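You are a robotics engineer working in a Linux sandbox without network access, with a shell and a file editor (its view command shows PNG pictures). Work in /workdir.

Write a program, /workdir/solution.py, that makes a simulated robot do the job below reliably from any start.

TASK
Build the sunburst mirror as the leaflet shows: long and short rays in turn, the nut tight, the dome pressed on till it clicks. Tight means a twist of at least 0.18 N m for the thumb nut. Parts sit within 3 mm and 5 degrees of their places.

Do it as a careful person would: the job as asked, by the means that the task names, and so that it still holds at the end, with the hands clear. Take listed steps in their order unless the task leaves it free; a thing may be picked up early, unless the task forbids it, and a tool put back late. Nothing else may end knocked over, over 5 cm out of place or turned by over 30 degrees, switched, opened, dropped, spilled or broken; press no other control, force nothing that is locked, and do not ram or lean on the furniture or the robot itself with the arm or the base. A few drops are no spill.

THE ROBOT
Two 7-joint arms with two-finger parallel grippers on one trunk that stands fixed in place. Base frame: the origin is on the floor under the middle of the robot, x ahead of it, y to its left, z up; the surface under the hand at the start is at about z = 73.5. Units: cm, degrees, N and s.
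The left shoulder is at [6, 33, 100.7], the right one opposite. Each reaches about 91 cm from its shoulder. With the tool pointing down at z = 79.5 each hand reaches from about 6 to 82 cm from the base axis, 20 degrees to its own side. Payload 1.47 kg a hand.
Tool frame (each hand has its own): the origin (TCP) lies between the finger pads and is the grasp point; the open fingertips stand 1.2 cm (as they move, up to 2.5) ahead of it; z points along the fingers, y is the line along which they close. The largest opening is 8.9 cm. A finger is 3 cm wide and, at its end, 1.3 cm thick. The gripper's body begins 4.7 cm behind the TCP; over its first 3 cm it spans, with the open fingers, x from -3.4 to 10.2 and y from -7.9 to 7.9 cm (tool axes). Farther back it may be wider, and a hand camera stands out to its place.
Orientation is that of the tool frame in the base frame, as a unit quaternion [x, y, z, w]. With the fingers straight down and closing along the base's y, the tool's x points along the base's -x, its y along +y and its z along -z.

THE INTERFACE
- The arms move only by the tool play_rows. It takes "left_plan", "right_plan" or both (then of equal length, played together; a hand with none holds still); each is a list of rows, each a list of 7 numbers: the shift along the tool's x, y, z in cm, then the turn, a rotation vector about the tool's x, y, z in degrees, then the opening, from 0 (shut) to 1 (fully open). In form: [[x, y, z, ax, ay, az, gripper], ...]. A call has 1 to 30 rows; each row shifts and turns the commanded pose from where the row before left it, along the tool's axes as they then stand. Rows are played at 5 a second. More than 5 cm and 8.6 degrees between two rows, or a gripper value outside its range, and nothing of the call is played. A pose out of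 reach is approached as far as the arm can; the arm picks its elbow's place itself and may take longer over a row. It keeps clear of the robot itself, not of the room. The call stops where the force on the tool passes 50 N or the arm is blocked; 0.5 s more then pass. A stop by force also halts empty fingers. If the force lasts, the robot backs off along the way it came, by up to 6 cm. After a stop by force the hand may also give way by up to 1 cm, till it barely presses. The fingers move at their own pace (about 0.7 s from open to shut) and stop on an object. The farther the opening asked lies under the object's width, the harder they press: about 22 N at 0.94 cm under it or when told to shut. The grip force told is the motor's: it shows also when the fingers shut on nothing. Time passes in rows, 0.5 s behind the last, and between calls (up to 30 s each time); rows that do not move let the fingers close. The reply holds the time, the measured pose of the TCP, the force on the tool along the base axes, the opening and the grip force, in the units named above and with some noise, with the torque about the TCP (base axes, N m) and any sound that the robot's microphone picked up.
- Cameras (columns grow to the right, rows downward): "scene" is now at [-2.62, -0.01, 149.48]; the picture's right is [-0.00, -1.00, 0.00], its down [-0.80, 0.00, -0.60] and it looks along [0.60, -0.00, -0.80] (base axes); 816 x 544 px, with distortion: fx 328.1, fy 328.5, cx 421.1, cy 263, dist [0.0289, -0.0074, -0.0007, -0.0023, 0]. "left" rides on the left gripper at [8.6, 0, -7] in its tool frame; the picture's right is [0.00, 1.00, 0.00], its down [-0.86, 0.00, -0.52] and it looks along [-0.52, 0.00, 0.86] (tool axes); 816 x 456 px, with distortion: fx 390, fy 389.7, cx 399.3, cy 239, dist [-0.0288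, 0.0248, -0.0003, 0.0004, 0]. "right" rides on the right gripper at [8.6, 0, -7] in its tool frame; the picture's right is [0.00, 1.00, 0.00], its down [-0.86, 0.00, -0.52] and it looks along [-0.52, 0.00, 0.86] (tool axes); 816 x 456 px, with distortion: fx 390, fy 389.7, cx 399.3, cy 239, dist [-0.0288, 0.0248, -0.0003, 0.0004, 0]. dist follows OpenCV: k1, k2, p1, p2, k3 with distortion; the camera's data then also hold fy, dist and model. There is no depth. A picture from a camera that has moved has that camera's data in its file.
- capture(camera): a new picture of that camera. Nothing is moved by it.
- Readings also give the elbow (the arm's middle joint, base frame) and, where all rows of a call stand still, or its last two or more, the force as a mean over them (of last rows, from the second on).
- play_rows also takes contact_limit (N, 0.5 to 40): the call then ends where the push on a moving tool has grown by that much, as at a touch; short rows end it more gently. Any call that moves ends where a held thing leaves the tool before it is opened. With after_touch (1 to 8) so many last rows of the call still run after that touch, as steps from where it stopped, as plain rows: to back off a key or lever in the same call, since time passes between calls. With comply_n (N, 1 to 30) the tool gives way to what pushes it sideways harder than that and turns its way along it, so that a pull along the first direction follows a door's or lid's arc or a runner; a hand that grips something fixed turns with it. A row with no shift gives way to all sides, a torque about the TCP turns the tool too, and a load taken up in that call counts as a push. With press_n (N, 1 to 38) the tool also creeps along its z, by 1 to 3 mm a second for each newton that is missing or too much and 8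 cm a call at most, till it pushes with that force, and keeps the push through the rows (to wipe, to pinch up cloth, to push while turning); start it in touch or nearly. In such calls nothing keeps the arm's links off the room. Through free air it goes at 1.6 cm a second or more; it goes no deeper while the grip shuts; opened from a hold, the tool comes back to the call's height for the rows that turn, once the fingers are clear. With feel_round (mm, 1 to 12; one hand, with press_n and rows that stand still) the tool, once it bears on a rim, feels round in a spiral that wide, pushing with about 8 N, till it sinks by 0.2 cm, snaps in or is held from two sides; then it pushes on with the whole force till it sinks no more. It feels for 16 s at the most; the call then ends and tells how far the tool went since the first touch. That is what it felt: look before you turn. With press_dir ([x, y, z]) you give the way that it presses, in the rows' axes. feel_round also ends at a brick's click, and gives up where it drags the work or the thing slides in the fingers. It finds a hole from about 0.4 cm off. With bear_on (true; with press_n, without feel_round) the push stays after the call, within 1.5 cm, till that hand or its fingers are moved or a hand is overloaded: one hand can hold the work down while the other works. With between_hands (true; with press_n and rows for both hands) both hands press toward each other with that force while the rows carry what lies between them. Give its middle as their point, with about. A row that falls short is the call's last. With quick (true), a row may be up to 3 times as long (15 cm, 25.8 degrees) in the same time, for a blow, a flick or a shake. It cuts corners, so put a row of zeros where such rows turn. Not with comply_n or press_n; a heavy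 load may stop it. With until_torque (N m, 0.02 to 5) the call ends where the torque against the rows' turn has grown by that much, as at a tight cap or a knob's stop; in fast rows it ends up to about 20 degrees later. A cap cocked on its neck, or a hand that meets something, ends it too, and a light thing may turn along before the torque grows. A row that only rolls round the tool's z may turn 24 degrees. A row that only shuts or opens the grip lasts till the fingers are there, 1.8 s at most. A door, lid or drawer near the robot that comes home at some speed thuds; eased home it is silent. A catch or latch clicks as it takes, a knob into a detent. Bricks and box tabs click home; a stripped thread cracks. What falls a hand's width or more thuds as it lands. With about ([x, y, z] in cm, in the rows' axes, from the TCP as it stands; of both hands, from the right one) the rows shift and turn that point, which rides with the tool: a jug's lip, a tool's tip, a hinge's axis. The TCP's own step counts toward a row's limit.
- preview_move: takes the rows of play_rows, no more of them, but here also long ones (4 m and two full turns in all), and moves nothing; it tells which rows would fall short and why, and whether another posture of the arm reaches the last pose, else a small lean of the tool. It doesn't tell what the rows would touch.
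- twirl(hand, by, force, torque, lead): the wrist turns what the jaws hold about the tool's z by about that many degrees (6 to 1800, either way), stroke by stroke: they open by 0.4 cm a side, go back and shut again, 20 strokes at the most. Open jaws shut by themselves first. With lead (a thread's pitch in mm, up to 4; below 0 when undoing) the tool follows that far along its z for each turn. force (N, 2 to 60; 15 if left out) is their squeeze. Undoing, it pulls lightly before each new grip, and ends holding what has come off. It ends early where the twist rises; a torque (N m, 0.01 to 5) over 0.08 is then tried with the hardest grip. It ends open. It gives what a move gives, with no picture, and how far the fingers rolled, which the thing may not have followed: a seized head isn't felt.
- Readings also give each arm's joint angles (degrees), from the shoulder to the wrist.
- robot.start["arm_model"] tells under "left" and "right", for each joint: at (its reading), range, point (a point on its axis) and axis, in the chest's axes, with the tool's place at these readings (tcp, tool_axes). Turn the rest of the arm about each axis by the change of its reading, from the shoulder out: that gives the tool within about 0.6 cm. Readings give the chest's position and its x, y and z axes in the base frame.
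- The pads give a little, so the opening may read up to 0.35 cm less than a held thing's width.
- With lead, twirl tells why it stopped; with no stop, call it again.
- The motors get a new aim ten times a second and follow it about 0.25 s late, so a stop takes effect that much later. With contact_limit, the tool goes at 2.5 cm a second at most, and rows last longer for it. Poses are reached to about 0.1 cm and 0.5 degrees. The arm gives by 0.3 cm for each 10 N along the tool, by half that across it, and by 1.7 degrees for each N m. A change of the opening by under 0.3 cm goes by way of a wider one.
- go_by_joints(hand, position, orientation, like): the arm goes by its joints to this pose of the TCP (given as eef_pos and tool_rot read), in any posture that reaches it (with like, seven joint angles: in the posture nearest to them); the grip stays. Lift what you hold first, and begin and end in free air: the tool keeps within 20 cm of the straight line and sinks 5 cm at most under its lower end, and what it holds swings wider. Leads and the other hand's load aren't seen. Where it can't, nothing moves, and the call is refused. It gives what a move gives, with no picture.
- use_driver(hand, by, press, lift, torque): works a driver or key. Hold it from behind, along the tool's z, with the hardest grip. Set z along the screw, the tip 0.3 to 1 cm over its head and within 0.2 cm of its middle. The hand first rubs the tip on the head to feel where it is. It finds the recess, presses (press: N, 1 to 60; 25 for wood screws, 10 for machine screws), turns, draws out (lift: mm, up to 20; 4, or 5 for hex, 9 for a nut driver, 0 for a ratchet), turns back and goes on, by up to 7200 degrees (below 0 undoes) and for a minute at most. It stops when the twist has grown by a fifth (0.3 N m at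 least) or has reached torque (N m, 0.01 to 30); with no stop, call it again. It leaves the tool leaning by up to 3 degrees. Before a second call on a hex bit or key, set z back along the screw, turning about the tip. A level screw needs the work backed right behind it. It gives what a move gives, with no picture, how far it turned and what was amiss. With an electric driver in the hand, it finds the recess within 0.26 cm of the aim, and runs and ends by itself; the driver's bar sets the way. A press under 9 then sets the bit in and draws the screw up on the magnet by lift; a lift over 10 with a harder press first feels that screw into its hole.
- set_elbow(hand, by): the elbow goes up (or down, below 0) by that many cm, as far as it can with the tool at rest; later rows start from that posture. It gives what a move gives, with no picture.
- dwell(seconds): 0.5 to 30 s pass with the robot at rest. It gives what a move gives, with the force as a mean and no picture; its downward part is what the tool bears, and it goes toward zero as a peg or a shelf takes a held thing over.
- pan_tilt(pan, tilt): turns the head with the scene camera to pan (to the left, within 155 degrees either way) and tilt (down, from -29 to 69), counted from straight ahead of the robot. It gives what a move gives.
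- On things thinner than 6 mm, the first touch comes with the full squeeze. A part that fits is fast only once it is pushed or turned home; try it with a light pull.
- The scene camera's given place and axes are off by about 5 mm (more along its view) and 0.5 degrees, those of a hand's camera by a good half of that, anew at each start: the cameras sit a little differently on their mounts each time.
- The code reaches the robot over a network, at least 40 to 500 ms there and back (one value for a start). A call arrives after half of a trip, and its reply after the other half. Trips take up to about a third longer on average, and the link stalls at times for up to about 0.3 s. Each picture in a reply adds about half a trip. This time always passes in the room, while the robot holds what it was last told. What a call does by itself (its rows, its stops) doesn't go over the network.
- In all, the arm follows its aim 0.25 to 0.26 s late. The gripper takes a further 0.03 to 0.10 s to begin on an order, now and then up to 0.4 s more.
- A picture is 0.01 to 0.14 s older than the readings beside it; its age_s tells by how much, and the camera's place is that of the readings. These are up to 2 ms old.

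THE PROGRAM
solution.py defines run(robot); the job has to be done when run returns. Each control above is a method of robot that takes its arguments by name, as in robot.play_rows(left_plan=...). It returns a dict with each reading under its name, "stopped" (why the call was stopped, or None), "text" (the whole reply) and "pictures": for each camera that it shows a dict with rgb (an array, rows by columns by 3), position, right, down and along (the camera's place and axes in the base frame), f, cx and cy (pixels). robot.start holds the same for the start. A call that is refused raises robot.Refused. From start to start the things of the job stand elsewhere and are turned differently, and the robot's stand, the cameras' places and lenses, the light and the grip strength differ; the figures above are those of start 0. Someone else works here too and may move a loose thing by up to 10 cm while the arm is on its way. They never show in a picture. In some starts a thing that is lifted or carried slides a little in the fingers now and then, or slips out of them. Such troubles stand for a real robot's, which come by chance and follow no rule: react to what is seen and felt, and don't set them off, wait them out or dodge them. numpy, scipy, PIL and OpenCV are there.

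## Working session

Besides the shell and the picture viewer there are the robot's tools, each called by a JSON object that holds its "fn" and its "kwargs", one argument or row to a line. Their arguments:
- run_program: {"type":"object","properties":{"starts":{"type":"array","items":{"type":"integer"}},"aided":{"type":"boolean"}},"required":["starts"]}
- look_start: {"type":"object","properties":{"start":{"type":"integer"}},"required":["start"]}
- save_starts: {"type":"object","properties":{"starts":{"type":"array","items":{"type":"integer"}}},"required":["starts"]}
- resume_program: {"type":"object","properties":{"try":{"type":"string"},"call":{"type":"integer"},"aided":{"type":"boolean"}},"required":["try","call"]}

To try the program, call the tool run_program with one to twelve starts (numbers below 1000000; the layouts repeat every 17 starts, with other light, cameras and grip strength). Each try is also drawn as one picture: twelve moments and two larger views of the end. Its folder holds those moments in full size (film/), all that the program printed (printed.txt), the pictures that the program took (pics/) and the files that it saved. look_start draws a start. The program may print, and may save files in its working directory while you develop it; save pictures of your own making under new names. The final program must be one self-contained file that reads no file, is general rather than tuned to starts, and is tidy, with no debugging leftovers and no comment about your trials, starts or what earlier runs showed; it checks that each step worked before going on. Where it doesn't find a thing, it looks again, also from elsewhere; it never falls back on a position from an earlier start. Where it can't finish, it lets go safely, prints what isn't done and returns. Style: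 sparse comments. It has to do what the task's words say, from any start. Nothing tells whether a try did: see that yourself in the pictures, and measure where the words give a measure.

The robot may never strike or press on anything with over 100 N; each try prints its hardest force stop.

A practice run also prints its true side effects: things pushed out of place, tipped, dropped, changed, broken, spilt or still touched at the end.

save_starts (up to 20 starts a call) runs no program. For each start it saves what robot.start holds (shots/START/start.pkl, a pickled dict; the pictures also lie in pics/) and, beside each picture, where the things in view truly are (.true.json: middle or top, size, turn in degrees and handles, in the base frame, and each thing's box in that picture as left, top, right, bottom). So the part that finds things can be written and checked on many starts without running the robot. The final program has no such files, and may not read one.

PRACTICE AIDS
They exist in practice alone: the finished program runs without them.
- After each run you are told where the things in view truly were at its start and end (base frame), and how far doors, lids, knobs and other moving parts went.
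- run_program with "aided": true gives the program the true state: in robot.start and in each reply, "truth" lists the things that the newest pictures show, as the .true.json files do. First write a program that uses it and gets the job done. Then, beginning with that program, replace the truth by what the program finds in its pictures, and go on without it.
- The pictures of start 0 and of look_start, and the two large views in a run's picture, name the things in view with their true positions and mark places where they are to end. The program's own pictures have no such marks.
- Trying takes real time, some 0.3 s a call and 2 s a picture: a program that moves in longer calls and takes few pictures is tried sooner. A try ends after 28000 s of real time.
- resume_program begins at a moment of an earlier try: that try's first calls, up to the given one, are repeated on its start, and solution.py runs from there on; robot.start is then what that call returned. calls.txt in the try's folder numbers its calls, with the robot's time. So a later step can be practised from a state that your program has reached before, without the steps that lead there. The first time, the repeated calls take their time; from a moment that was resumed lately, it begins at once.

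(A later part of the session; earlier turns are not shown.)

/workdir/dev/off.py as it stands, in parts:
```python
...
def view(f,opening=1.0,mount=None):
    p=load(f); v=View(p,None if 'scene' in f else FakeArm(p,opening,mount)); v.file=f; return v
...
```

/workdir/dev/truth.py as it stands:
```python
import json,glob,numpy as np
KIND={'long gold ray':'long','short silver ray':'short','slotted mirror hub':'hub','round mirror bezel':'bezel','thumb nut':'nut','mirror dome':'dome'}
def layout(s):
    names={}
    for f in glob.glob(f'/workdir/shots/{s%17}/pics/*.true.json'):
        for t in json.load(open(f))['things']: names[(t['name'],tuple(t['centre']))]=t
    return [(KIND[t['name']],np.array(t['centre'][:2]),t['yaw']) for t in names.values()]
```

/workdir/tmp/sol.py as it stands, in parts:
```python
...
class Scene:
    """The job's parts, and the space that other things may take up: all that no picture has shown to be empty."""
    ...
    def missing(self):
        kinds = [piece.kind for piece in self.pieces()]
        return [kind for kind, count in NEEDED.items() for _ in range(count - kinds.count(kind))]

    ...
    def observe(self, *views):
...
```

{"fn": "run_program", "kwargs": {
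  "starts": [114,115,116,117,118,119,120,121,122,123,124,125],
  "aided": false
}}

```text
start 114: the program ran to its end; ended at 1170 s after 569 calls; force stops 0; side effects: none; picture: runs/037_start114/film.png
truly, at the start (base frame, cm): slotted mirror hub middle [50.9, 9.5, 74.9], turned -88.0 degrees; long gold ray middle [47.9, 21.1, 74.2], turned -26.0 degrees; short silver ray middle [55.4, 0.6, 74.2], turned -5.0 degrees; long gold ray middle [41.5, 8.2, 74.2], turned -83.0 degrees; short silver ray middle [44.3, -5.3, 74.2], turned 7.0 degrees; long gold ray middle [44.5, 30.5, 74.2], turned -164.0 degrees; short silver ray middle [64.2, -3.1, 74.2], turned 98.0 degrees; long gold ray middle [70.0, 24.7, 74.2], turned 119.0 degrees; short silver ray middle [53.6, -20.1, 74.2], turned -87.0 degrees; long gold ray middle [60.5, 27.2, 74.2], turned 129.0 degrees; short silver ray middle [62.0, 12.0, 74.2], turned 93.0 degrees; long gold ray middle [69.3, 37.7, 74.2], turned -79.0 degrees; short silver ray middle [61.6, -13.2, 74.2], turned -93.0 degrees; round mirror bezel middle [49.5, 43.0, 74.2], turned 23.0 degrees; thumb nut middle [64.1, -25.5, 74.1], turned -129.0 degrees; mirror dome middle [48.1, -29.4, 74.6], turned -67.0 degrees
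truly, at the end (base frame, cm): slotted mirror hub middle [50.7, 10.6, 74.9], turned -88.0 degrees; long gold ray middle [50.3, 19.1, 74.2], turned 93.0 degrees; short silver ray middle [54.3, 4.6, 74.2], turned -58.0 degrees; long gold ray middle [43.4, 6.0, 74.2], turned -148.0 degrees; short silver ray middle [47.4, 4.4, 74.2], turned -118.0 degrees; long gold ray middle [43.1, 14.6, 74.2], turned 153.0 degrees; short silver ray middle [43.7, 10.3, 74.2], turned -177.0 degrees; long gold ray middle [57.9, 15.0, 74.2], turned 32.0 degrees; short silver ray middle [57.6, 10.8, 74.2], turned 2.0 degrees; long gold ray middle [58.2, 6.5, 74.2], turned -28.0 degrees; short silver ray middle [53.9, 16.7, 74.2], turned 62.0 degrees; long gold ray middle [50.9, 2.0, 74.2], turned -88.0 degrees; short silver ray middle [47.0, 16.5, 74.2], turned 123.0 degrees; round mirror bezel middle [50.7, 10.5, 75.6], turned -16.0 degrees; mirror dome middle [50.7, 10.6, 76.6], turned -23.0 degrees; black mirror tile middle [42.8, -44.8, 74.2], turned 80.0 degrees

start 115: the program ran to its end; ended at 1427 s after 700 calls; force stops 0; side effects: none; picture: runs/037_start115/film.png
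truly, at the start (base frame, cm): slotted mirror hub middle [58.1, 3.9, 74.9], turned 127.0 degrees; long gold ray middle [49.9, 21.8, 74.2], turned 129.0 degrees; short silver ray middle [50.8, -26.1, 74.2], turned -57.0 degrees; long gold ray middle [44.3, 34.6, 74.2], turned -170.0 degrees; short silver ray middle [44.9, 9.4, 74.2], turned 97.0 degrees; long gold ray middle [50.0, 43.2, 74.2], turned -173.0 degrees; short silver ray middle [43.0, -36.8, 74.2], turned 166.0 degrees; long gold ray middle [60.8, 21.0, 74.2], turned 129.0 degrees; short silver ray middle [59.7, -32.8, 74.2], turned 150.0 degrees; long gold ray middle [69.1, 31.2, 74.2], turned 29.0 degrees; short silver ray middle [62.5, -11.9, 74.2], turned 81.0 degrees; long gold ray middle [69.0, 11.5, 74.2], turned -96.0 degrees; short silver ray middle [49.9, -8.3, 74.2], turned 12.0 degrees; round mirror bezel middle [67.0, 48.6, 74.2], turned -71.0 degrees; thumb nut middle [41.7, -20.0, 74.1], turned -3.0 degrees; mirror dome middle [56.8, -15.5, 74.6], turned -92.0 degrees
truly, at the end (base frame, cm): slotted mirror hub middle [54.2, 3.0, 74.9], turned 126.0 degrees; long gold ray middle [53.1, 11.5, 74.2], turned 97.0 degrees; short silver ray middle [58.3, -2.6, 74.2], turned -54.0 degrees; long gold ray middle [46.3, 6.4, 74.2], turned 158.0 degrees; short silver ray middle [50.0, 8.6, 74.2], turned 127.0 degrees; long gold ray middle [55.1, -5.5, 74.2], turned -83.0 degrees; short silver ray middle [61.1, 3.8, 74.2], turned 7.0 degrees; long gold ray middle [47.3, -2.1, 74.2], turned -142.0 degrees; short silver ray middle [56.9, 9.4, 74.2], turned 67.0 degrees; long gold ray middle [62.0, -0.4, 74.2], turned -23.0 degrees; short silver ray middle [47.2, 2.2, 74.2], turned -172.0 degrees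; long gold ray middle [61.0, 8.1, 74.2], turned 37.0 degrees; short silver ray middle [51.4, -3.4, 74.2], turned -113.0 degrees; round mirror bezel middle [54.1, 3.0, 75.6], turned -120.0 degrees; mirror dome middle [54.2, 3.0, 76.6], turned 20.0 degrees; black mirror tile middle [42.8, -44.8, 74.2], turned 80.0 degrees

start 116: the program ran to its end; ended at 1507 s after 712 calls; force stops 0; side effects: none; picture: runs/037_start116/film.png
truly, at the start (base frame, cm): slotted mirror hub middle [36.7, 9.8, 74.9], turned -12.0 degrees; long gold ray middle [38.5, 26.5, 74.2], turned -140.0 degrees; short silver ray middle [38.4, -3.1, 74.2], turned 20.0 degrees; long gold ray middle [60.2, 14.5, 74.2], turned 25.0 degrees; short silver ray middle [39.5, -16.8, 74.2], turned 85.0 degrees; long gold ray middle [29.7, 33.2, 74.2], turned 91.0 degrees; short silver ray middle [55.9, -6.9, 74.2], turned -15.0 degrees; long gold ray middle [49.0, 16.7, 74.2], turned -73.0 degrees; short silver ray middle [49.9, 7.8, 74.2], turned -16.0 degrees; long gold ray middle [67.6, 36.0, 74.2], turned 174.0 degrees; short silver ray middle [58.0, -29.1, 74.2], turned 36.0 degrees; long gold ray middle [64.3, 25.2, 74.2], turned 87.0 degrees; short silver ray middle [43.8, -28.8, 74.2], turned 160.0 degrees; round mirror bezel middle [39.0, 46.0, 74.2], turned 91.0 degrees; thumb nut middle [47.2, -1.5, 74.1], turned -59.0 degrees; mirror dome middle [32.5, -18.6, 74.6], turned -4.0 degrees
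truly, at the end (base frame, cm): slotted mirror hub middle [40.7, 10.5, 74.9], turned -16.0 degrees; long gold ray middle [34.7, 16.6, 74.2], turned 135.0 degrees; short silver ray middle [33.9, 12.4, 74.2], turned 164.0 degrees; long gold ray middle [38.4, 2.3, 74.2], turned -105.0 degrees; short silver ray middle [35.7, 5.6, 74.2], turned -136.0 degrees; long gold ray middle [43.0, 18.7, 74.2], turned 74.0 degrees; short silver ray middle [42.4, 3.8, 74.2], turned -76.0 degrees; long gold ray middle [48.9, 12.7, 74.2], turned 15.0 degrees; short silver ray middle [39.0, 17.2, 74.2], turned 104.0 degrees; long gold ray middle [46.7, 4.4, 74.2], turned -45.0 degrees; short silver ray middle [47.4, 8.6, 74.2], turned -16.0 degrees; long gold ray middle [32.4, 8.3, 74.2], turned -164.0 degrees; short silver ray middle [45.6, 15.3, 74.2], turned 44.0 degrees; round mirror bezel middle [40.6, 10.5, 75.6], turned 39.0 degrees; mirror dome middle [40.7, 10.5, 76.6], turned 17.0 degrees; black mirror tile middle [32.8, -44.8, 74.2], turned 80.0 degrees
the left arm was stopped in row 5 (left hand): the held thing left the tool; the commanded pose is now the measured one
the long is not where it was
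the left arm was stopped in row 13 (left hand): the held thing left the tool; the commanded pose is now the measured one

start 117: the program ran to its end; ended at 1346 s after 608 calls; force stops 0; side effects: none; picture: runs/037_start117/film.png
truly, at the start (base frame, cm): slotted mirror hub middle [56.0, 1.8, 74.9], turned 166.0 degrees; long gold ray middle [53.9, 17.4, 74.2], turned -45.0 degrees; short silver ray middle [39.2, -7.0, 74.2], turned -82.0 degrees; long gold ray middle [48.9, 25.9, 74.2], turned -10.0 degrees; short silver ray middle [68.5, -33.0, 74.2], turned 37.0 degrees; long gold ray middle [47.9, 50.1, 74.2], turned -48.0 degrees; short silver ray middle [52.7, -15.4, 74.2], turned -109.0 degrees; long gold ray middle [72.2, 14.1, 74.2], turned -95.0 degrees; short silver ray middle [63.4, -24.3, 74.2], turned 75.0 degrees; long gold ray middle [46.1, 33.5, 74.2], turned 156.0 degrees; short silver ray middle [67.2, -7.1, 74.2], turned 91.0 degrees; long gold ray middle [42.6, 9.9, 74.2], turned 46.0 degrees; short silver ray middle [46.0, -25.4, 74.2], turned -87.0 degrees; round mirror bezel middle [65.8, 40.5, 74.2], turned -43.0 degrees; thumb nut middle [56.2, -32.3, 74.1], turned -167.0 degrees; mirror dome middle [49.1, -34.7, 74.6], turned 150.0 degrees
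truly, at the end (base frame, cm): slotted mirror hub middle [56.2, 1.7, 74.9], turned 166.0 degrees; long gold ray middle [48.0, -0.8, 74.2], turned -162.0 degrees; short silver ray middle [51.4, -3.4, 74.2], turned -133.0 degrees; long gold ray middle [58.1, 10.0, 74.2], turned 77.0 degrees; short silver ray middle [60.9, 6.7, 74.2], turned 47.0 degrees; long gold ray middle [62.4, -4.3, 74.2], turned -44.0 degrees; short silver ray middle [49.4, 3.3, 74.2], turned 167.0 degrees; long gold ray middle [64.4, 4.1, 74.2], turned 17.0 degrees; short silver ray middle [62.9, 0.0, 74.2], turned -14.0 degrees; long gold ray middle [54.2, -6.7, 74.2], turned -103.0 degrees; short silver ray middle [58.1, -5.0, 74.2], turned -74.0 degrees; long gold ray middle [49.9, 7.6, 74.2], turned 137.0 degrees; short silver ray middle [54.2, 8.4, 74.2], turned 107.0 degrees; round mirror bezel middle [56.2, 1.6, 75.6], turned -73.0 degrees; mirror dome middle [56.2, 1.7, 76.6], turned -175.0 degrees; black mirror tile middle [42.8, -49.8, 74.2], turned 80.0 degrees
the fingers met something above the long

start 118: the program ran to its end; ended at 1403 s after 653 calls; force stops 0; side effects: none; picture: runs/037_start118/film.png
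truly, at the start (base frame, cm): slotted mirror hub middle [51.9, 9.5, 74.9], turned -6.0 degrees; long gold ray middle [48.4, 26.1, 74.2], turned -168.0 degrees; short silver ray middle [57.8, -12.1, 74.2], turned 150.0 degrees; long gold ray middle [62.6, 27.6, 74.2], turned -5.0 degrees; short silver ray middle [66.9, -7.4, 74.2], turned -75.0 degrees; long gold ray middle [41.4, 11.7, 74.2], turned 86.0 degrees; short silver ray middle [41.9, -1.8, 74.2], turned 105.0 degrees; long gold ray middle [67.2, 13.4, 74.2], turned 49.0 degrees; short silver ray middle [48.0, -39.6, 74.2], turned -94.0 degrees; long gold ray middle [69.7, 5.2, 74.2], turned 174.0 degrees; short silver ray middle [65.1, -34.3, 74.2], turned -65.0 degrees; long gold ray middle [53.5, 38.9, 74.2], turned -135.0 degrees; short silver ray middle [55.9, -23.0, 74.2], turned -179.0 degrees; round mirror bezel middle [68.7, 42.1, 74.2], turned -5.0 degrees; thumb nut middle [48.8, -3.2, 74.1], turned -141.0 degrees; mirror dome middle [48.8, -29.4, 74.6], turned -66.0 degrees
truly, at the end (base frame, cm): slotted mirror hub middle [49.7, 6.9, 74.9], turned -4.0 degrees; long gold ray middle [45.9, 14.6, 74.2], turned 117.0 degrees; short silver ray middle [43.4, 3.7, 74.2], turned -153.0 degrees; long gold ray middle [54.4, 14.0, 74.2], turned 57.0 degrees; short silver ray middle [55.9, 9.9, 74.2], turned 27.0 degrees; long gold ray middle [44.9, -0.3, 74.2], turned -123.0 degrees; short silver ray middle [49.2, -0.1, 74.2], turned -93.0 degrees; long gold ray middle [58.2, 6.4, 74.2], turned -3.0 degrees; short silver ray middle [55.5, 3.0, 74.2], turned -33.0 degrees; long gold ray middle [53.5, -0.8, 74.2], turned -63.0 degrees; short silver ray middle [50.1, 13.8, 74.2], turned 87.0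 degrees; long gold ray middle [41.1, 7.4, 74.2], turned 177.0 degrees; short silver ray middle [43.9, 10.7, 74.2], turned 147.0 degrees; round mirror bezel middle [49.7, 6.8, 75.6], turned -44.0 degrees; mirror dome middle [49.7, 6.9, 76.6], turned -24.0 degrees; black mirror tile middle [42.8, -49.8, 74.2], turned 80.0 degrees

start 119: the program ran to its end; ended at 1257 s after 621 calls; force stops 0; side effects: none; picture: runs/037_start119/film.png
truly, at the start (base frame, cm): slotted mirror hub middle [55.0, 2.2, 74.9], turned -81.0 degrees; long gold ray middle [59.9, 13.8, 74.2], turned 8.0 degrees; short silver ray middle [43.7, -17.4, 74.2], turned -112.0 degrees; long gold ray middle [47.8, 22.3, 74.2], turned 136.0 degrees; short silver ray middle [43.8, -36.8, 74.2], turned 32.0 degrees; long gold ray middle [46.8, 32.3, 74.2], turned -11.0 degrees; short silver ray middle [36.2, -27.4, 74.2], turned 90.0 degrees; long gold ray middle [56.2, 34.9, 74.2], turned -89.0 degrees; short silver ray middle [44.8, 0.7, 74.2], turned 69.0 degrees; long gold ray middle [69.7, 6.4, 74.2], turned 170.0 degrees; short silver ray middle [38.4, 2.8, 74.2], turned -68.0 degrees; long gold ray middle [76.0, 22.9, 74.2], turned -171.0 degrees; short silver ray middle [52.1, -31.9, 74.2], turned -98.0 degrees; round mirror bezel middle [70.4, 40.8, 74.2], turned -119.0 degrees; thumb nut middle [49.3, -8.6, 74.1], turned 120.0 degrees; mirror dome middle [53.0, -20.8, 74.6], turned 110.0 degrees
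truly, at the end (base frame, cm): slotted mirror hub middle [49.7, 6.0, 74.9], turned -84.0 degrees; long gold ray middle [56.5, 11.1, 74.2], turned 37.0 degrees; short silver ray middle [46.9, -0.4, 74.2], turned -114.0 degrees; long gold ray middle [48.7, 14.5, 74.2], turned 98.0 degrees; short silver ray middle [56.6, 6.8, 74.2], turned 7.0 degrees; long gold ray middle [57.5, 2.6, 74.2], turned -24.0 degrees; short silver ray middle [52.5, 12.4, 74.2], turned 67.0 degrees; long gold ray middle [41.8, 9.4, 74.2], turned 158.0 degrees; short silver ray middle [42.8, 5.2, 74.2], turned -173.0 degrees; long gold ray middle [42.9, 0.8, 74.2], turned -142.0 degrees; short silver ray middle [45.5, 11.6, 74.2], turned 128.0 degrees; long gold ray middle [50.7, -2.5, 74.2], turned -83.0 degrees; short silver ray middle [53.8, 0.4, 74.2], turned -54.0 degrees; round mirror bezel middle [49.7, 6.0, 75.6], turned -154.0 degrees; mirror dome middle [49.7, 6.0, 76.6], turned 62.0 degrees; black mirror tile middle [42.8, -49.8, 74.2], turned 80.0 degrees

start 120: the program ran to its end; ended at 1393 s after 608 calls; force stops 0; side effects: none; picture: runs/037_start120/film.png
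truly, at the start (base frame, cm): slotted mirror hub middle [55.1, 4.8, 74.9], turned -101.0 degrees; long gold ray middle [66.0, 1.9, 74.2], turned 98.0 degrees; short silver ray middle [58.1, -21.5, 74.2], turned 58.0 degrees; long gold ray middle [49.0, 23.5, 74.2], turned -85.0 degrees; short silver ray middle [48.3, -30.4, 74.2], turned 129.0 degrees; long gold ray middle [56.2, 35.1, 74.2], turned -4.0 degrees; short silver ray middle [62.6, -45.0, 74.2], turned 127.0 degrees; long gold ray middle [81.8, 16.2, 74.2], turned 109.0 degrees; short silver ray middle [72.6, 10.6, 74.2], turned 67.0 degrees; long gold ray middle [62.8, 20.1, 74.2], turned -178.0 degrees; short silver ray middle [56.5, -36.1, 74.2], turned 98.0 degrees; long gold ray middle [70.6, 33.1, 74.2], turned 178.0 degrees; short silver ray middle [67.4, -11.9, 74.2], turned -124.0 degrees; round mirror bezel middle [51.6, 44.5, 74.2], turned -166.0 degrees; thumb nut middle [45.7, -43.3, 74.1], turned -23.0 degrees; mirror dome middle [67.1, -29.1, 74.6], turned 20.0 degrees
truly, at the end (base frame, cm): slotted mirror hub middle [53.7, 2.8, 74.9], turned -101.0 degrees; long gold ray middle [45.6, 0.0, 74.2], turned -161.0 degrees; short silver ray middle [55.9, -3.8, 74.2], turned -71.0 degrees; long gold ray middle [47.2, 8.5, 74.2], turned 139.0 degrees; short silver ray middle [49.1, -2.5, 74.2], turned -131.0 degrees; long gold ray middle [61.8, 5.6, 74.2], turned 19.0 degrees; short silver ray middle [58.3, 8.1, 74.2], turned 49.0 degrees; long gold ray middle [60.2, -2.9, 74.2], turned -41.0 degrees; short silver ray middle [51.4, 9.4, 74.2], turned 109.0 degrees; long gold ray middle [55.4, 11.2, 74.2], turned 79.0 degrees; short silver ray middle [60.6, 1.5, 74.2], turned -11.0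 degrees; long gold ray middle [52.1, -5.6, 74.2], turned -101.0 degrees; short silver ray middle [46.8, 4.2, 74.2], turned 169.0 degrees; round mirror bezel middle [53.7, 2.8, 75.6], turned 151.0 degrees; mirror dome middle [53.7, 2.8, 76.6], turned 57.0 degrees; black mirror tile middle [47.8, -49.8, 74.2], turned 80.0 degrees
the long has been moved

start 121: the program ran to its end; ended at 1279 s after 598 calls; force stops 0; side effects: none; picture: runs/037_start121/film.png
truly, at the start (base frame, cm): slotted mirror hub middle [50.1, 0.9, 74.9], turned 168.0 degrees; long gold ray middle [34.4, -3.4, 74.2], turned -134.0 degrees; short silver ray middle [66.3, -3.2, 74.2], turned -14.0 degrees; long gold ray middle [37.5, 39.7, 74.2], turned 75.0 degrees; short silver ray middle [62.1, -14.4, 74.2], turned -86.0 degrees; long gold ray middle [41.6, 23.1, 74.2], turned -91.0 degrees; short silver ray middle [32.5, -40.6, 74.2], turned -152.0 degrees; long gold ray middle [70.3, 4.9, 74.2], turned -22.0 degrees; short silver ray middle [54.3, -17.1, 74.2], turned 106.0 degrees; long gold ray middle [66.3, 15.4, 74.2], turned -32.0 degrees; short silver ray middle [46.2, -27.5, 74.2], turned -162.0 degrees; long gold ray middle [37.1, 8.2, 74.2], turned 52.0 degrees; short silver ray middle [61.8, -28.5, 74.2], turned -63.0 degrees; round mirror bezel middle [53.0, 34.2, 74.2], turned -12.0 degrees; thumb nut middle [46.3, -44.5, 74.1], turned -173.0 degrees; mirror dome middle [42.7, -18.5, 74.6], turned 147.0 degrees
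truly, at the end (base frame, cm): slotted mirror hub middle [50.7, 1.2, 74.9], turned 169.0 degrees; long gold ray middle [42.6, -1.6, 74.2], turned -160.0 degrees; short silver ray middle [57.5, -0.2, 74.2], turned -11.0 degrees; long gold ray middle [57.1, -4.5, 74.2], turned -41.0 degrees; short silver ray middle [52.9, -5.4, 74.2], turned -71.0 degrees; long gold ray middle [52.2, 9.6, 74.2], turned 80.0 degrees; short silver ray middle [48.4, 7.8, 74.2], turned 109.0 degrees; long gold ray middle [58.7, 3.9, 74.2], turned 19.0 degrees; short silver ray middle [43.8, 2.5, 74.2], turned 170.0 degrees; long gold ray middle [49.0, -7.2, 74.2], turned -101.0 degrees; short silver ray middle [46.1, -4.0, 74.2], turned -130.0 degrees; long gold ray middle [44.2, 6.8, 74.2], turned 140.0 degrees; short silver ray middle [55.2, 6.4, 74.2], turned 49.0 degrees; round mirror bezel middle [50.7, 1.2, 75.6], turned -49.0 degrees; mirror dome middle [50.7, 1.2, 76.6], turned 170.0 degrees; black mirror tile middle [37.8, -54.8, 74.2], turned 80.0 degrees
the fingers met something above the long

start 122: the program ran to its end; ended at 1553 s after 689 calls; force stops 0; side effects: none; picture: runs/037_start122/film.png
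truly, at the start (base frame, cm): slotted mirror hub middle [66.3, 16.0, 74.9], turned 87.0 degrees; long gold ray middle [51.5, 1.1, 74.2], turned 22.0 degrees; short silver ray middle [69.6, -11.5, 74.2], turned -123.0 degrees; long gold ray middle [79.6, 28.3, 74.2], turned 34.0 degrees; short silver ray middle [49.7, 14.5, 74.2], turned -117.0 degrees; long gold ray middle [47.2, 39.0, 74.2], turned 110.0 degrees; short silver ray middle [48.3, -22.4, 74.2], turned -173.0 degrees; long gold ray middle [66.9, 31.4, 74.2], turned 167.0 degrees; short silver ray middle [49.7, -15.4, 74.2], turned -42.0 degrees; long gold ray middle [80.0, 43.8, 74.2], turned -160.0 degrees; short silver ray middle [68.1, 1.8, 74.2], turned 127.0 degrees; long gold ray middle [50.2, 28.7, 74.2], turned -23.0 degrees; short silver ray middle [60.9, -14.9, 74.2], turned -147.0 degrees; round mirror bezel middle [60.8, 53.1, 74.2], turned 143.0 degrees; thumb nut middle [50.0, -7.7, 74.1], turned 134.0 degrees; mirror dome middle [66.2, -27.7, 74.6], turned -160.0 degrees
truly, at the end (base frame, cm): slotted mirror hub middle [54.5, 3.4, 74.9], turned 85.0 degrees; long gold ray middle [59.3, 10.4, 74.2], turned 56.0 degrees; short silver ray middle [60.7, 6.4, 74.2], turned 26.0 degrees; long gold ray middle [63.0, 2.7, 74.2], turned -4.0 degrees; short silver ray middle [48.7, 7.3, 74.2], turned 146.0 degrees; long gold ray middle [46.0, 4.0, 74.2], turned 177.0 degrees; short silver ray middle [48.2, 0.4, 74.2], turned -154.0 degrees; long gold ray middle [50.7, 11.1, 74.2], turned 116.0 degrees; short silver ray middle [60.2, -0.6, 74.2], turned -35.0 degrees; long gold ray middle [49.7, -3.7, 74.2], turned -124.0 degrees; short silver ray middle [55.0, 10.3, 74.2], turned 86.0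 degrees; long gold ray middle [58.2, -4.4, 74.2], turned -65.0 degrees; short silver ray middle [53.9, -3.6, 74.2], turned -94.0 degrees; round mirror bezel middle [54.5, 3.3, 75.6], turned 98.0 degrees; mirror dome middle [54.5, 3.4, 76.6], turned -123.0 degrees; silver mirror tile middle [47.8, -48.1, 74.2], turned 86.0 degrees
the fingers missed the long

start 123: the program ran to its end; ended at 2218 s after 988 calls; force stops 0; side effects: none; picture: runs/037_start123/film.png
truly, at the start (base frame, cm): slotted mirror hub middle [65.8, 11.2, 74.9], turned -87.0 degrees; long gold ray middle [76.8, 29.2, 74.2], turned -74.0 degrees; short silver ray middle [78.4, 15.9, 74.2], turned -99.0 degrees; long gold ray middle [68.8, 26.4, 74.2], turned 103.0 degrees; short silver ray middle [54.1, -2.0, 74.2], turned 95.0 degrees; long gold ray middle [64.9, 36.8, 74.2], turned 159.0 degrees; short silver ray middle [72.9, 0.2, 74.2], turned -158.0 degrees; long gold ray middle [53.9, 22.1, 74.2], turned 80.0 degrees; short silver ray middle [73.6, -14.5, 74.2], turned -85.0 degrees; long gold ray middle [62.7, 55.7, 74.2], turned 30.0 degrees; short silver ray middle [59.6, -4.5, 74.2], turned 58.0 degrees; long gold ray middle [50.4, 41.6, 74.2], turned 122.0 degrees; short silver ray middle [61.3, -20.0, 74.2], turned 16.0 degrees; round mirror bezel middle [77.2, 49.9, 74.2], turned -69.0 degrees; thumb nut middle [51.4, -16.1, 74.1], turned 22.0 degrees; mirror dome middle [69.9, -23.8, 74.6], turned -173.0 degrees
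truly, at the end (base frame, cm): slotted mirror hub middle [57.5, 0.6, 74.9], turned -86.0 degrees; long gold ray middle [53.7, -7.1, 74.2], turned -115.0 degrees; short silver ray middle [63.2, 4.5, 74.2], turned 34.0 degrees; long gold ray middle [49.0, -0.1, 74.2], turned -174.0 degrees; short silver ray middle [51.7, -3.3, 74.2], turned -146.0 degrees; long gold ray middle [61.2, 8.3, 74.2], turned 64.0 degrees; short silver ray middle [51.2, 3.7, 74.2], turned 154.0 degrees; long gold ray middle [52.6, 7.7, 74.2], turned 124.0 degrees; short silver ray middle [56.9, 7.6, 74.2], turned 94.0 degrees; long gold ray middle [62.2, -6.5, 74.2], turned -56.0 degrees; short silver ray middle [57.9, -6.4, 74.2], turned -86.0 degrees; long gold ray middle [66.0, 1.2, 74.2], turned 4.0 degrees; short silver ray middle [63.7, -2.5, 74.2], turned -26.0 degrees; round mirror bezel middle [57.4, 0.6, 75.6], turned -115.0 degrees; mirror dome middle [57.5, 0.6, 76.6], turned -155.0 degrees; silver mirror tile middle [52.8, -48.1, 74.2], turned 86.0 degrees
not found: short, bezel, nut
not found: short, bezel, nut

start 124: the program ran to its end; ended at 1385 s after 641 calls; force stops 0; side effects: none; picture: runs/037_start124/film.png
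truly, at the start (base frame, cm): slotted mirror hub middle [55.7, 5.2, 74.9], turned 84.0 degrees; long gold ray middle [38.4, -20.4, 74.2], turned -86.0 degrees; short silver ray middle [45.8, -4.6, 74.2], turned 88.0 degrees; long gold ray middle [32.1, 7.7, 74.2], turned 150.0 degrees; short silver ray middle [40.2, -35.3, 74.2], turned 24.0 degrees; long gold ray middle [38.7, 26.7, 74.2], turned 1.0 degrees; short silver ray middle [30.6, -25.8, 74.2], turned 88.0 degrees; long gold ray middle [49.2, 14.4, 74.2], turned -3.0 degrees; short silver ray middle [36.7, -6.8, 74.2], turned 90.0 degrees; long gold ray middle [52.7, 30.2, 74.2], turned -4.0 degrees; short silver ray middle [53.6, -16.9, 74.2], turned -49.0 degrees; long gold ray middle [51.2, 22.0, 74.2], turned 178.0 degrees; short silver ray middle [66.8, -47.7, 74.2], turned 166.0 degrees; round mirror bezel middle [34.1, 37.9, 74.2], turned 124.0 degrees; thumb nut middle [35.3, -47.9, 74.1], turned -118.0 degrees; mirror dome middle [50.9, -27.7, 74.6], turned -136.0 degrees
truly, at the end (base frame, cm): slotted mirror hub middle [46.7, 4.8, 74.9], turned 82.0 degrees; long gold ray middle [43.3, 12.7, 74.2], turned 114.0 degrees; short silver ray middle [40.2, 2.1, 74.2], turned -157.0 degrees; long gold ray middle [38.1, 5.9, 74.2], turned 174.0 degrees; short silver ray middle [52.1, 0.6, 74.2], turned -38.0 degrees; long gold ray middle [55.1, 3.7, 74.2], turned -7.0 degrees; short silver ray middle [47.5, 11.7, 74.2], turned 84.0 degrees; long gold ray middle [51.8, 11.6, 74.2], turned 53.0 degrees; short silver ray middle [41.1, 9.1, 74.2], turned 144.0 degrees; long gold ray middle [49.9, -3.1, 74.2], turned -67.0 degrees; short silver ray middle [45.7, -2.1, 74.2], turned -97.0 degrees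; long gold ray middle [41.5, -2.0, 74.2], turned -126.0 degrees; short silver ray middle [53.0, 7.5, 74.2], turned 23.0 degrees; round mirror bezel middle [46.7, 4.8, 75.6], turned 72.0 degrees; mirror dome middle [46.7, 4.8, 76.6], turned -93.0 degrees; black mirror tile middle [32.8, -54.8, 74.2], turned 80.0 degrees
the fingers met something above the long
no room for the fingers round the long

start 125: the program ran to its end; ended at 1463 s after 669 calls; force stops 0; side effects: none; picture: runs/037_start125/film.png
truly, at the start (base frame, cm): slotted mirror hub middle [61.9, -1.8, 74.9], turned -83.0 degrees; long gold ray middle [48.2, 11.3, 74.2], turned 65.0 degrees; short silver ray middle [49.4, -11.3, 74.2], turned -90.0 degrees; long gold ray middle [53.9, 22.9, 74.2], turned -3.0 degrees; short silver ray middle [58.9, -17.3, 74.2], turned 53.0 degrees; long gold ray middle [50.5, 27.2, 74.2], turned 0.0 degrees; short silver ray middle [57.2, -35.5, 74.2], turned -128.0 degrees; long gold ray middle [73.6, 13.1, 74.2], turned 170.0 degrees; short silver ray middle [68.2, -19.0, 74.2], turned 11.0 degrees; long gold ray middle [66.1, 7.6, 74.2], turned 5.0 degrees; short silver ray middle [56.1, -25.7, 74.2], turned 5.0 degrees; long gold ray middle [67.5, 33.6, 74.2], turned 15.0 degrees; short silver ray middle [69.3, -44.7, 74.2], turned 110.0 degrees; round mirror bezel middle [52.8, 37.6, 74.2], turned 120.0 degrees; thumb nut middle [61.1, -53.1, 74.1], turned -75.0 degrees; mirror dome middle [46.7, -27.2, 74.6], turned -115.0 degrees
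truly, at the end (base frame, cm): slotted mirror hub middle [55.8, -0.2, 74.9], turned -85.0 degrees; long gold ray middle [50.9, 6.9, 74.2], turned 125.0 degrees; short silver ray middle [49.5, 2.8, 74.2], turned 155.0 degrees; long gold ray middle [64.3, 0.6, 74.2], turned 5.0 degrees; short silver ray middle [56.4, -7.1, 74.2], turned -85.0 degrees; long gold ray middle [60.7, -7.2, 74.2], turned -55.0 degrees; short silver ray middle [50.1, -4.1, 74.2], turned -145.0 degrees; long gold ray middle [47.3, -1.0, 74.2], turned -173.0 degrees; short silver ray middle [55.2, 6.8, 74.2], turned 95.0 degrees; long gold ray middle [59.4, 7.6, 74.2], turned 65.0 degrees; short silver ray middle [62.1, -3.2, 74.2], turned -26.0 degrees; long gold ray middle [52.2, -7.9, 74.2], turned -115.0 degrees; short silver ray middle [61.5, 3.8, 74.2], turned 36.0 degrees; round mirror bezel middle [55.8, -0.2, 75.6], turned 85.0 degrees; mirror dome middle [55.8, -0.2, 76.6], turned -100.0 degrees; black mirror tile middle [47.8, -54.8, 74.2], turned 80.0 degrees
the fingers missed the short
```

```bash
cd /workdir; ls runs/037_start123; ls runs/037_start123/pics | grep png | head -120 | tr '\n' ' '; cat dev/view.py dev/idx.py | head -60
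```

```text
calls.txt
film
film.png
pics
printed.txt
solution.py
000_left.png 000_right.png 000_scene.png 010_scene.png 012_left.png 015_left.png 017_left.png 020_left.png 022_left.png 028_right.png 030_right.png 033_right.png 035_right.png 037_right.png 046_left.png 048_left.png 051_left.png 053_left.png 056_left.png 063_scene.png 065_left.png 068_left.png 070_left.png 072_left.png 075_left.png 080_right.png 082_right.png 085_right.png 087_right.png 089_right.png 096_left.png 099_left.png 101_left.png 1030_right.png 1039_right.png 103_left.png 1047_right.png 106_left.png 112_right.png 115_right.png 117_right.png 119_right.png 121_right.png 125_right.png 127_right.png 129_right.png 132_right.png 134_right.png 137_right.png 140_right.png 142_right.png 144_right.png 146_right.png 152_right.png 154_right.png 156_right.png 159_right.png 161_right.png 164_right.png 167_right.png 169_right.png 171_right.png 173_right.png 178_right.png 180_right.png 182_right.png 184_right.png 186_right.png 193_scene.png 195_left.png 197_left.png 199_left.png 201_left.png 203_left.png 208_right.png 210_right.png 212_right.png 214_right.png 216_right.png 222_left.png 224_left.png 226_left.png 228_left.png 230_left.png 236_right.png 238_right.png 240_right.png 242_right.png 244_right.png 248_right.png 250_right.png 252_right.png 254_right.png 256_right.png 260_right.png 262_right.png 264_right.png 266_right.png 268_right.png 274_right.png 276_right.png 278_right.png 280_right.png 282_right.png 286_right.png 288_right.png 290_right.png 292_right.png 294_right.png 298_right.png 300_right.png 303_right.png 305_right.png 307_right.png 313_scene.png 315_left.png 317_left.png 319_left.png 321_left.png 323_left.png import sys, cv2, numpy as np
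def tile(files, out, cols=2, scale=1.0, flip=True):
    ims=[]
    for f in files:
        im=cv2.imread(f)
        if flip and 'scene' not in f: im=im[::-1,::-1].copy()
        im=cv2.resize(im,None,fx=scale,fy=scale,interpolation=cv2.INTER_CUBIC if scale>1 else cv2.INTER_AREA)
        cv2.putText(im,f.split('/')[-1],(5,18),0,0.6,(0,255,255),1)
        ims.append(im)
    h=max(i.shape[0] for i in ims); w=max(i.shape[1] for i in ims)
    ims=[cv2.copyMakeBorder(i,0,h-i.shape[0],0,w-i.shape[1],0) for i in ims]
    while len(ims)%cols: ims.append(np.zeros_like(ims[0]))
    cv2.imwrite(out,np.vstack([np.hstack(ims[i:i+cols]) for i in range(0,len(ims),cols)]))
if __name__=='__main__':
    tile(sys.argv[4:], sys.argv[1], int(sys.argv[2]), float(sys.argv[3]))
import glob,re,sys,os
def pics(run,skip=None):
    """call number (as in log.txt) -> picture file"""
    caps=[int(l.split()[0]) for l in open(f'/workdir/runs/{run}/calls.txt') if 'capture' in l]
    fs=sorted([f for f in glob.glob(f'/workdir/runs/{run}/pics/*.png') if '/000_' not in f],key=lambda f:int(re.findall(r'/(\d+)_[a-z]+.png',f)[0]))
    if skip is None: skip={'022_start1':502,'032_start36':421}.get(run,0)
    return {c-skip:f for c,f in zip(caps[::-1],fs[::-1])}
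def mounts(run):
    m={}
    if run.startswith('022'): run='019_start1'
    if run.endswith('start36'): run='028_start36'
    for l in open(f'/workdir/runs/{run}/log.txt'):
        w=l.split()
        if len(w)>2 and w[1]=='mount' and 'None' not in l: m[w[2]]=eval(l[l.index('['):l.index(']')+1])
    return m
if __name__=='__main__':
    p=pics(sys.argv[1]); print(' '.join(p[int(c)] for c in sys.argv[2:]))
```

View /workdir/runs/037_start123/film.png

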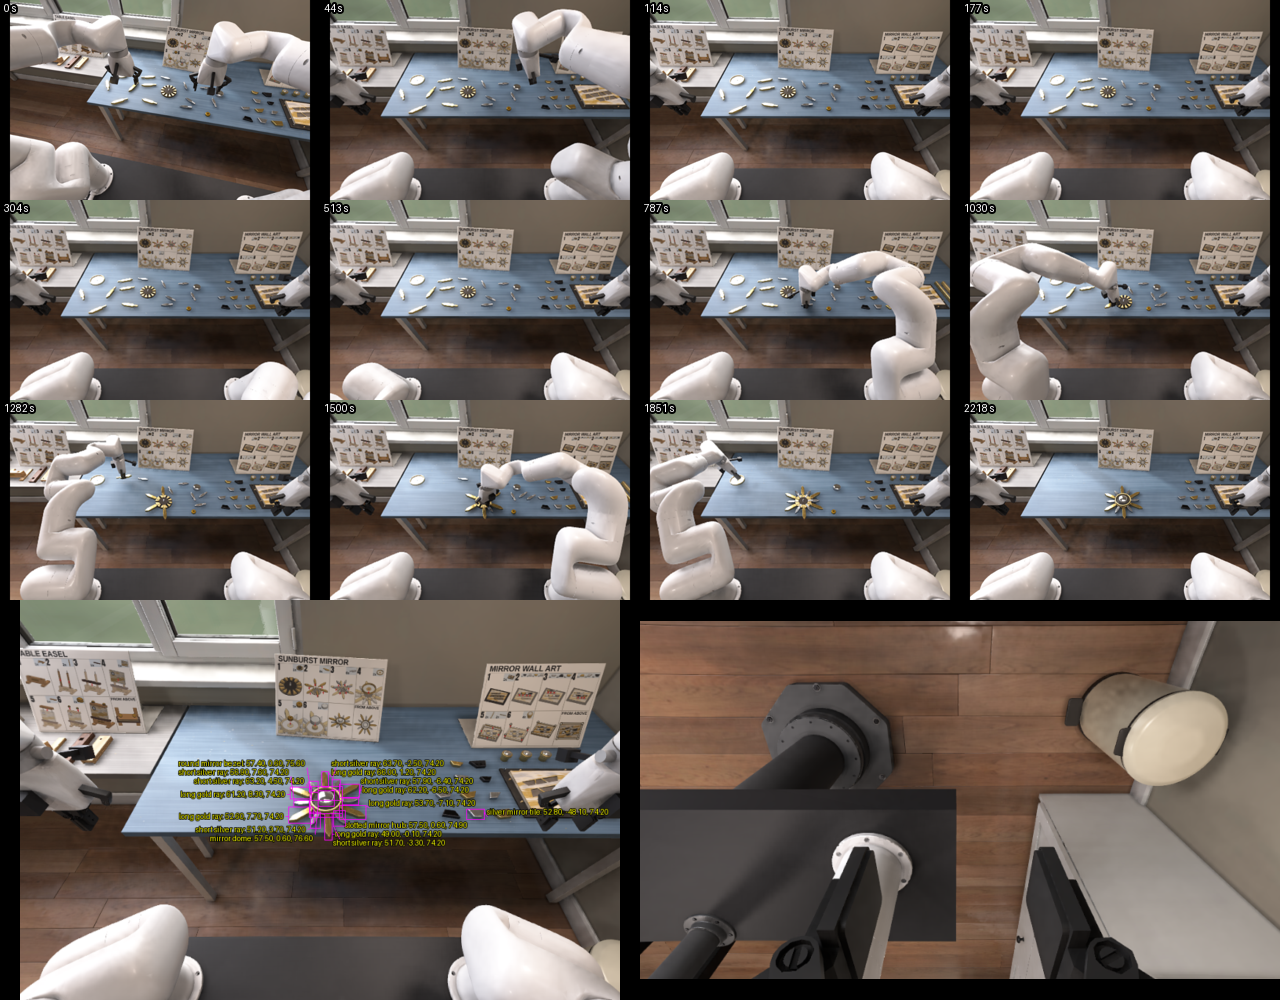

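```bash
cd /workdir/dev; cat > t_123.py <<'EOF'
from off import *
import re, sol
sol.note=lambda *a,**k:None
fs=sorted([f for f in glob.glob('../runs/037_start123/pics/*.png') if '/000_' not in f],key=lambda f:int(re.findall(r'/(\d+)_[a-z]+.png',f)[0]))
idx=[i for i,f in enumerate(fs) if 'scene' in f]
print([fs[i].split('/')[-1] for i in idx])
for i in idx[:4]:
    vs=[view(f) for f in fs[i:i+11]]
    for v in vs:
        if v.arm: v.arm.calibrated=0
    sc=Scene(); sc.observe(*vs)
    print(fs[i].split('/')[-1], 'missing',sc.missing())
    print('  ',[(p.kind,*np.round(p.xy).astype(int).tolist(),round(p.score,2)) for p in sorted(sc.parts,key=lambda p:p.score)])
EOF
python3 t_123.py; cd ..; python3 dev/view.py tmp/v.png 3 0.55 $(for n in 012_left 015_left 017_left 020_left 022_left 028_right 030_right 033_right 035_right 037_right; do echo runs/037_start123/pics/$n.png; done)
```

```text
['010_scene.png', '063_scene.png', '193_scene.png', '313_scene.png']
010_scene.png missing ['bezel']
   [('dome', 70, -24, 1.44), ('short', 73, -16, 1.69), ('short', 63, -19, 1.74), ('short', 77, 14, 1.75), ('short', 61, -3, 1.76), ('short', 74, -16, 1.77), ('nut', 51, -16, 1.79), ('long', 69, 26, 1.79), ('short', 71, -1, 1.8), ('long', 51, 42, 1.8), ('short', 78, 14, 1.81), ('long', 77, 29, 1.81), ('long', 54, 22, 1.86), ('long', 65, 37, 1.88), ('long', 63, 56, 1.91), ('hub', 66, 11, 1.91), ('short', 54, -1, 1.93)]
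063_scene.png missing ['bezel']
   [('dome', 70, -24, 1.35), ('short', 71, 0, 1.69), ('short', 61, -3, 1.8), ('short', 73, -16, 1.8), ('long', 69, 26, 1.81), ('long', 65, 37, 1.82), ('short', 78, 14, 1.83), ('long', 77, 29, 1.85), ('long', 51, 42, 1.85), ('hub', 66, 11, 1.88), ('long', 54, 22, 1.88), ('short', 63, -20, 1.88), ('long', 63, 56, 1.89), ('nut', 51, -16, 1.89), ('short', 54, -1, 1.91)]
193_scene.png missing ['bezel']
   [('dome', 69, -24, 1.37), ('long', 51, 41, 1.71), ('long', 65, 37, 1.74), ('short', 62, -20, 1.74), ('long', 69, 26, 1.79), ('short', 74, -16, 1.8), ('long', 77, 29, 1.8), ('short', 71, -1, 1.81), ('short', 73, -16, 1.81), ('long', 54, 22, 1.83), ('nut', 51, -16, 1.85), ('short', 61, -3, 1.87), ('hub', 66, 11, 1.91), ('short', 78, 14, 1.91), ('long', 63, 56, 1.92), ('short', 54, -1, 1.93)]
313_scene.png missing []
   [('bezel', 77, 50, 1.24), ('dome', 70, -24, 1.48), ('short', 61, -3, 1.72), ('short', 73, -16, 1.73), ('nut', 51, -16, 1.76), ('short', 74, -16, 1.77), ('short', 71, -1, 1.8), ('short', 77, 14, 1.81), ('short', 63, -19, 1.81), ('long', 51, 42, 1.81), ('long', 69, 26, 1.82), ('long', 77, 29, 1.82), ('short', 78, 14, 1.86), ('long', 65, 37, 1.87), ('long', 54, 22, 1.88), ('hub', 66, 11, 1.9), ('long', 63, 56, 1.91), ('short', 54, -1, 1.92)]
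```

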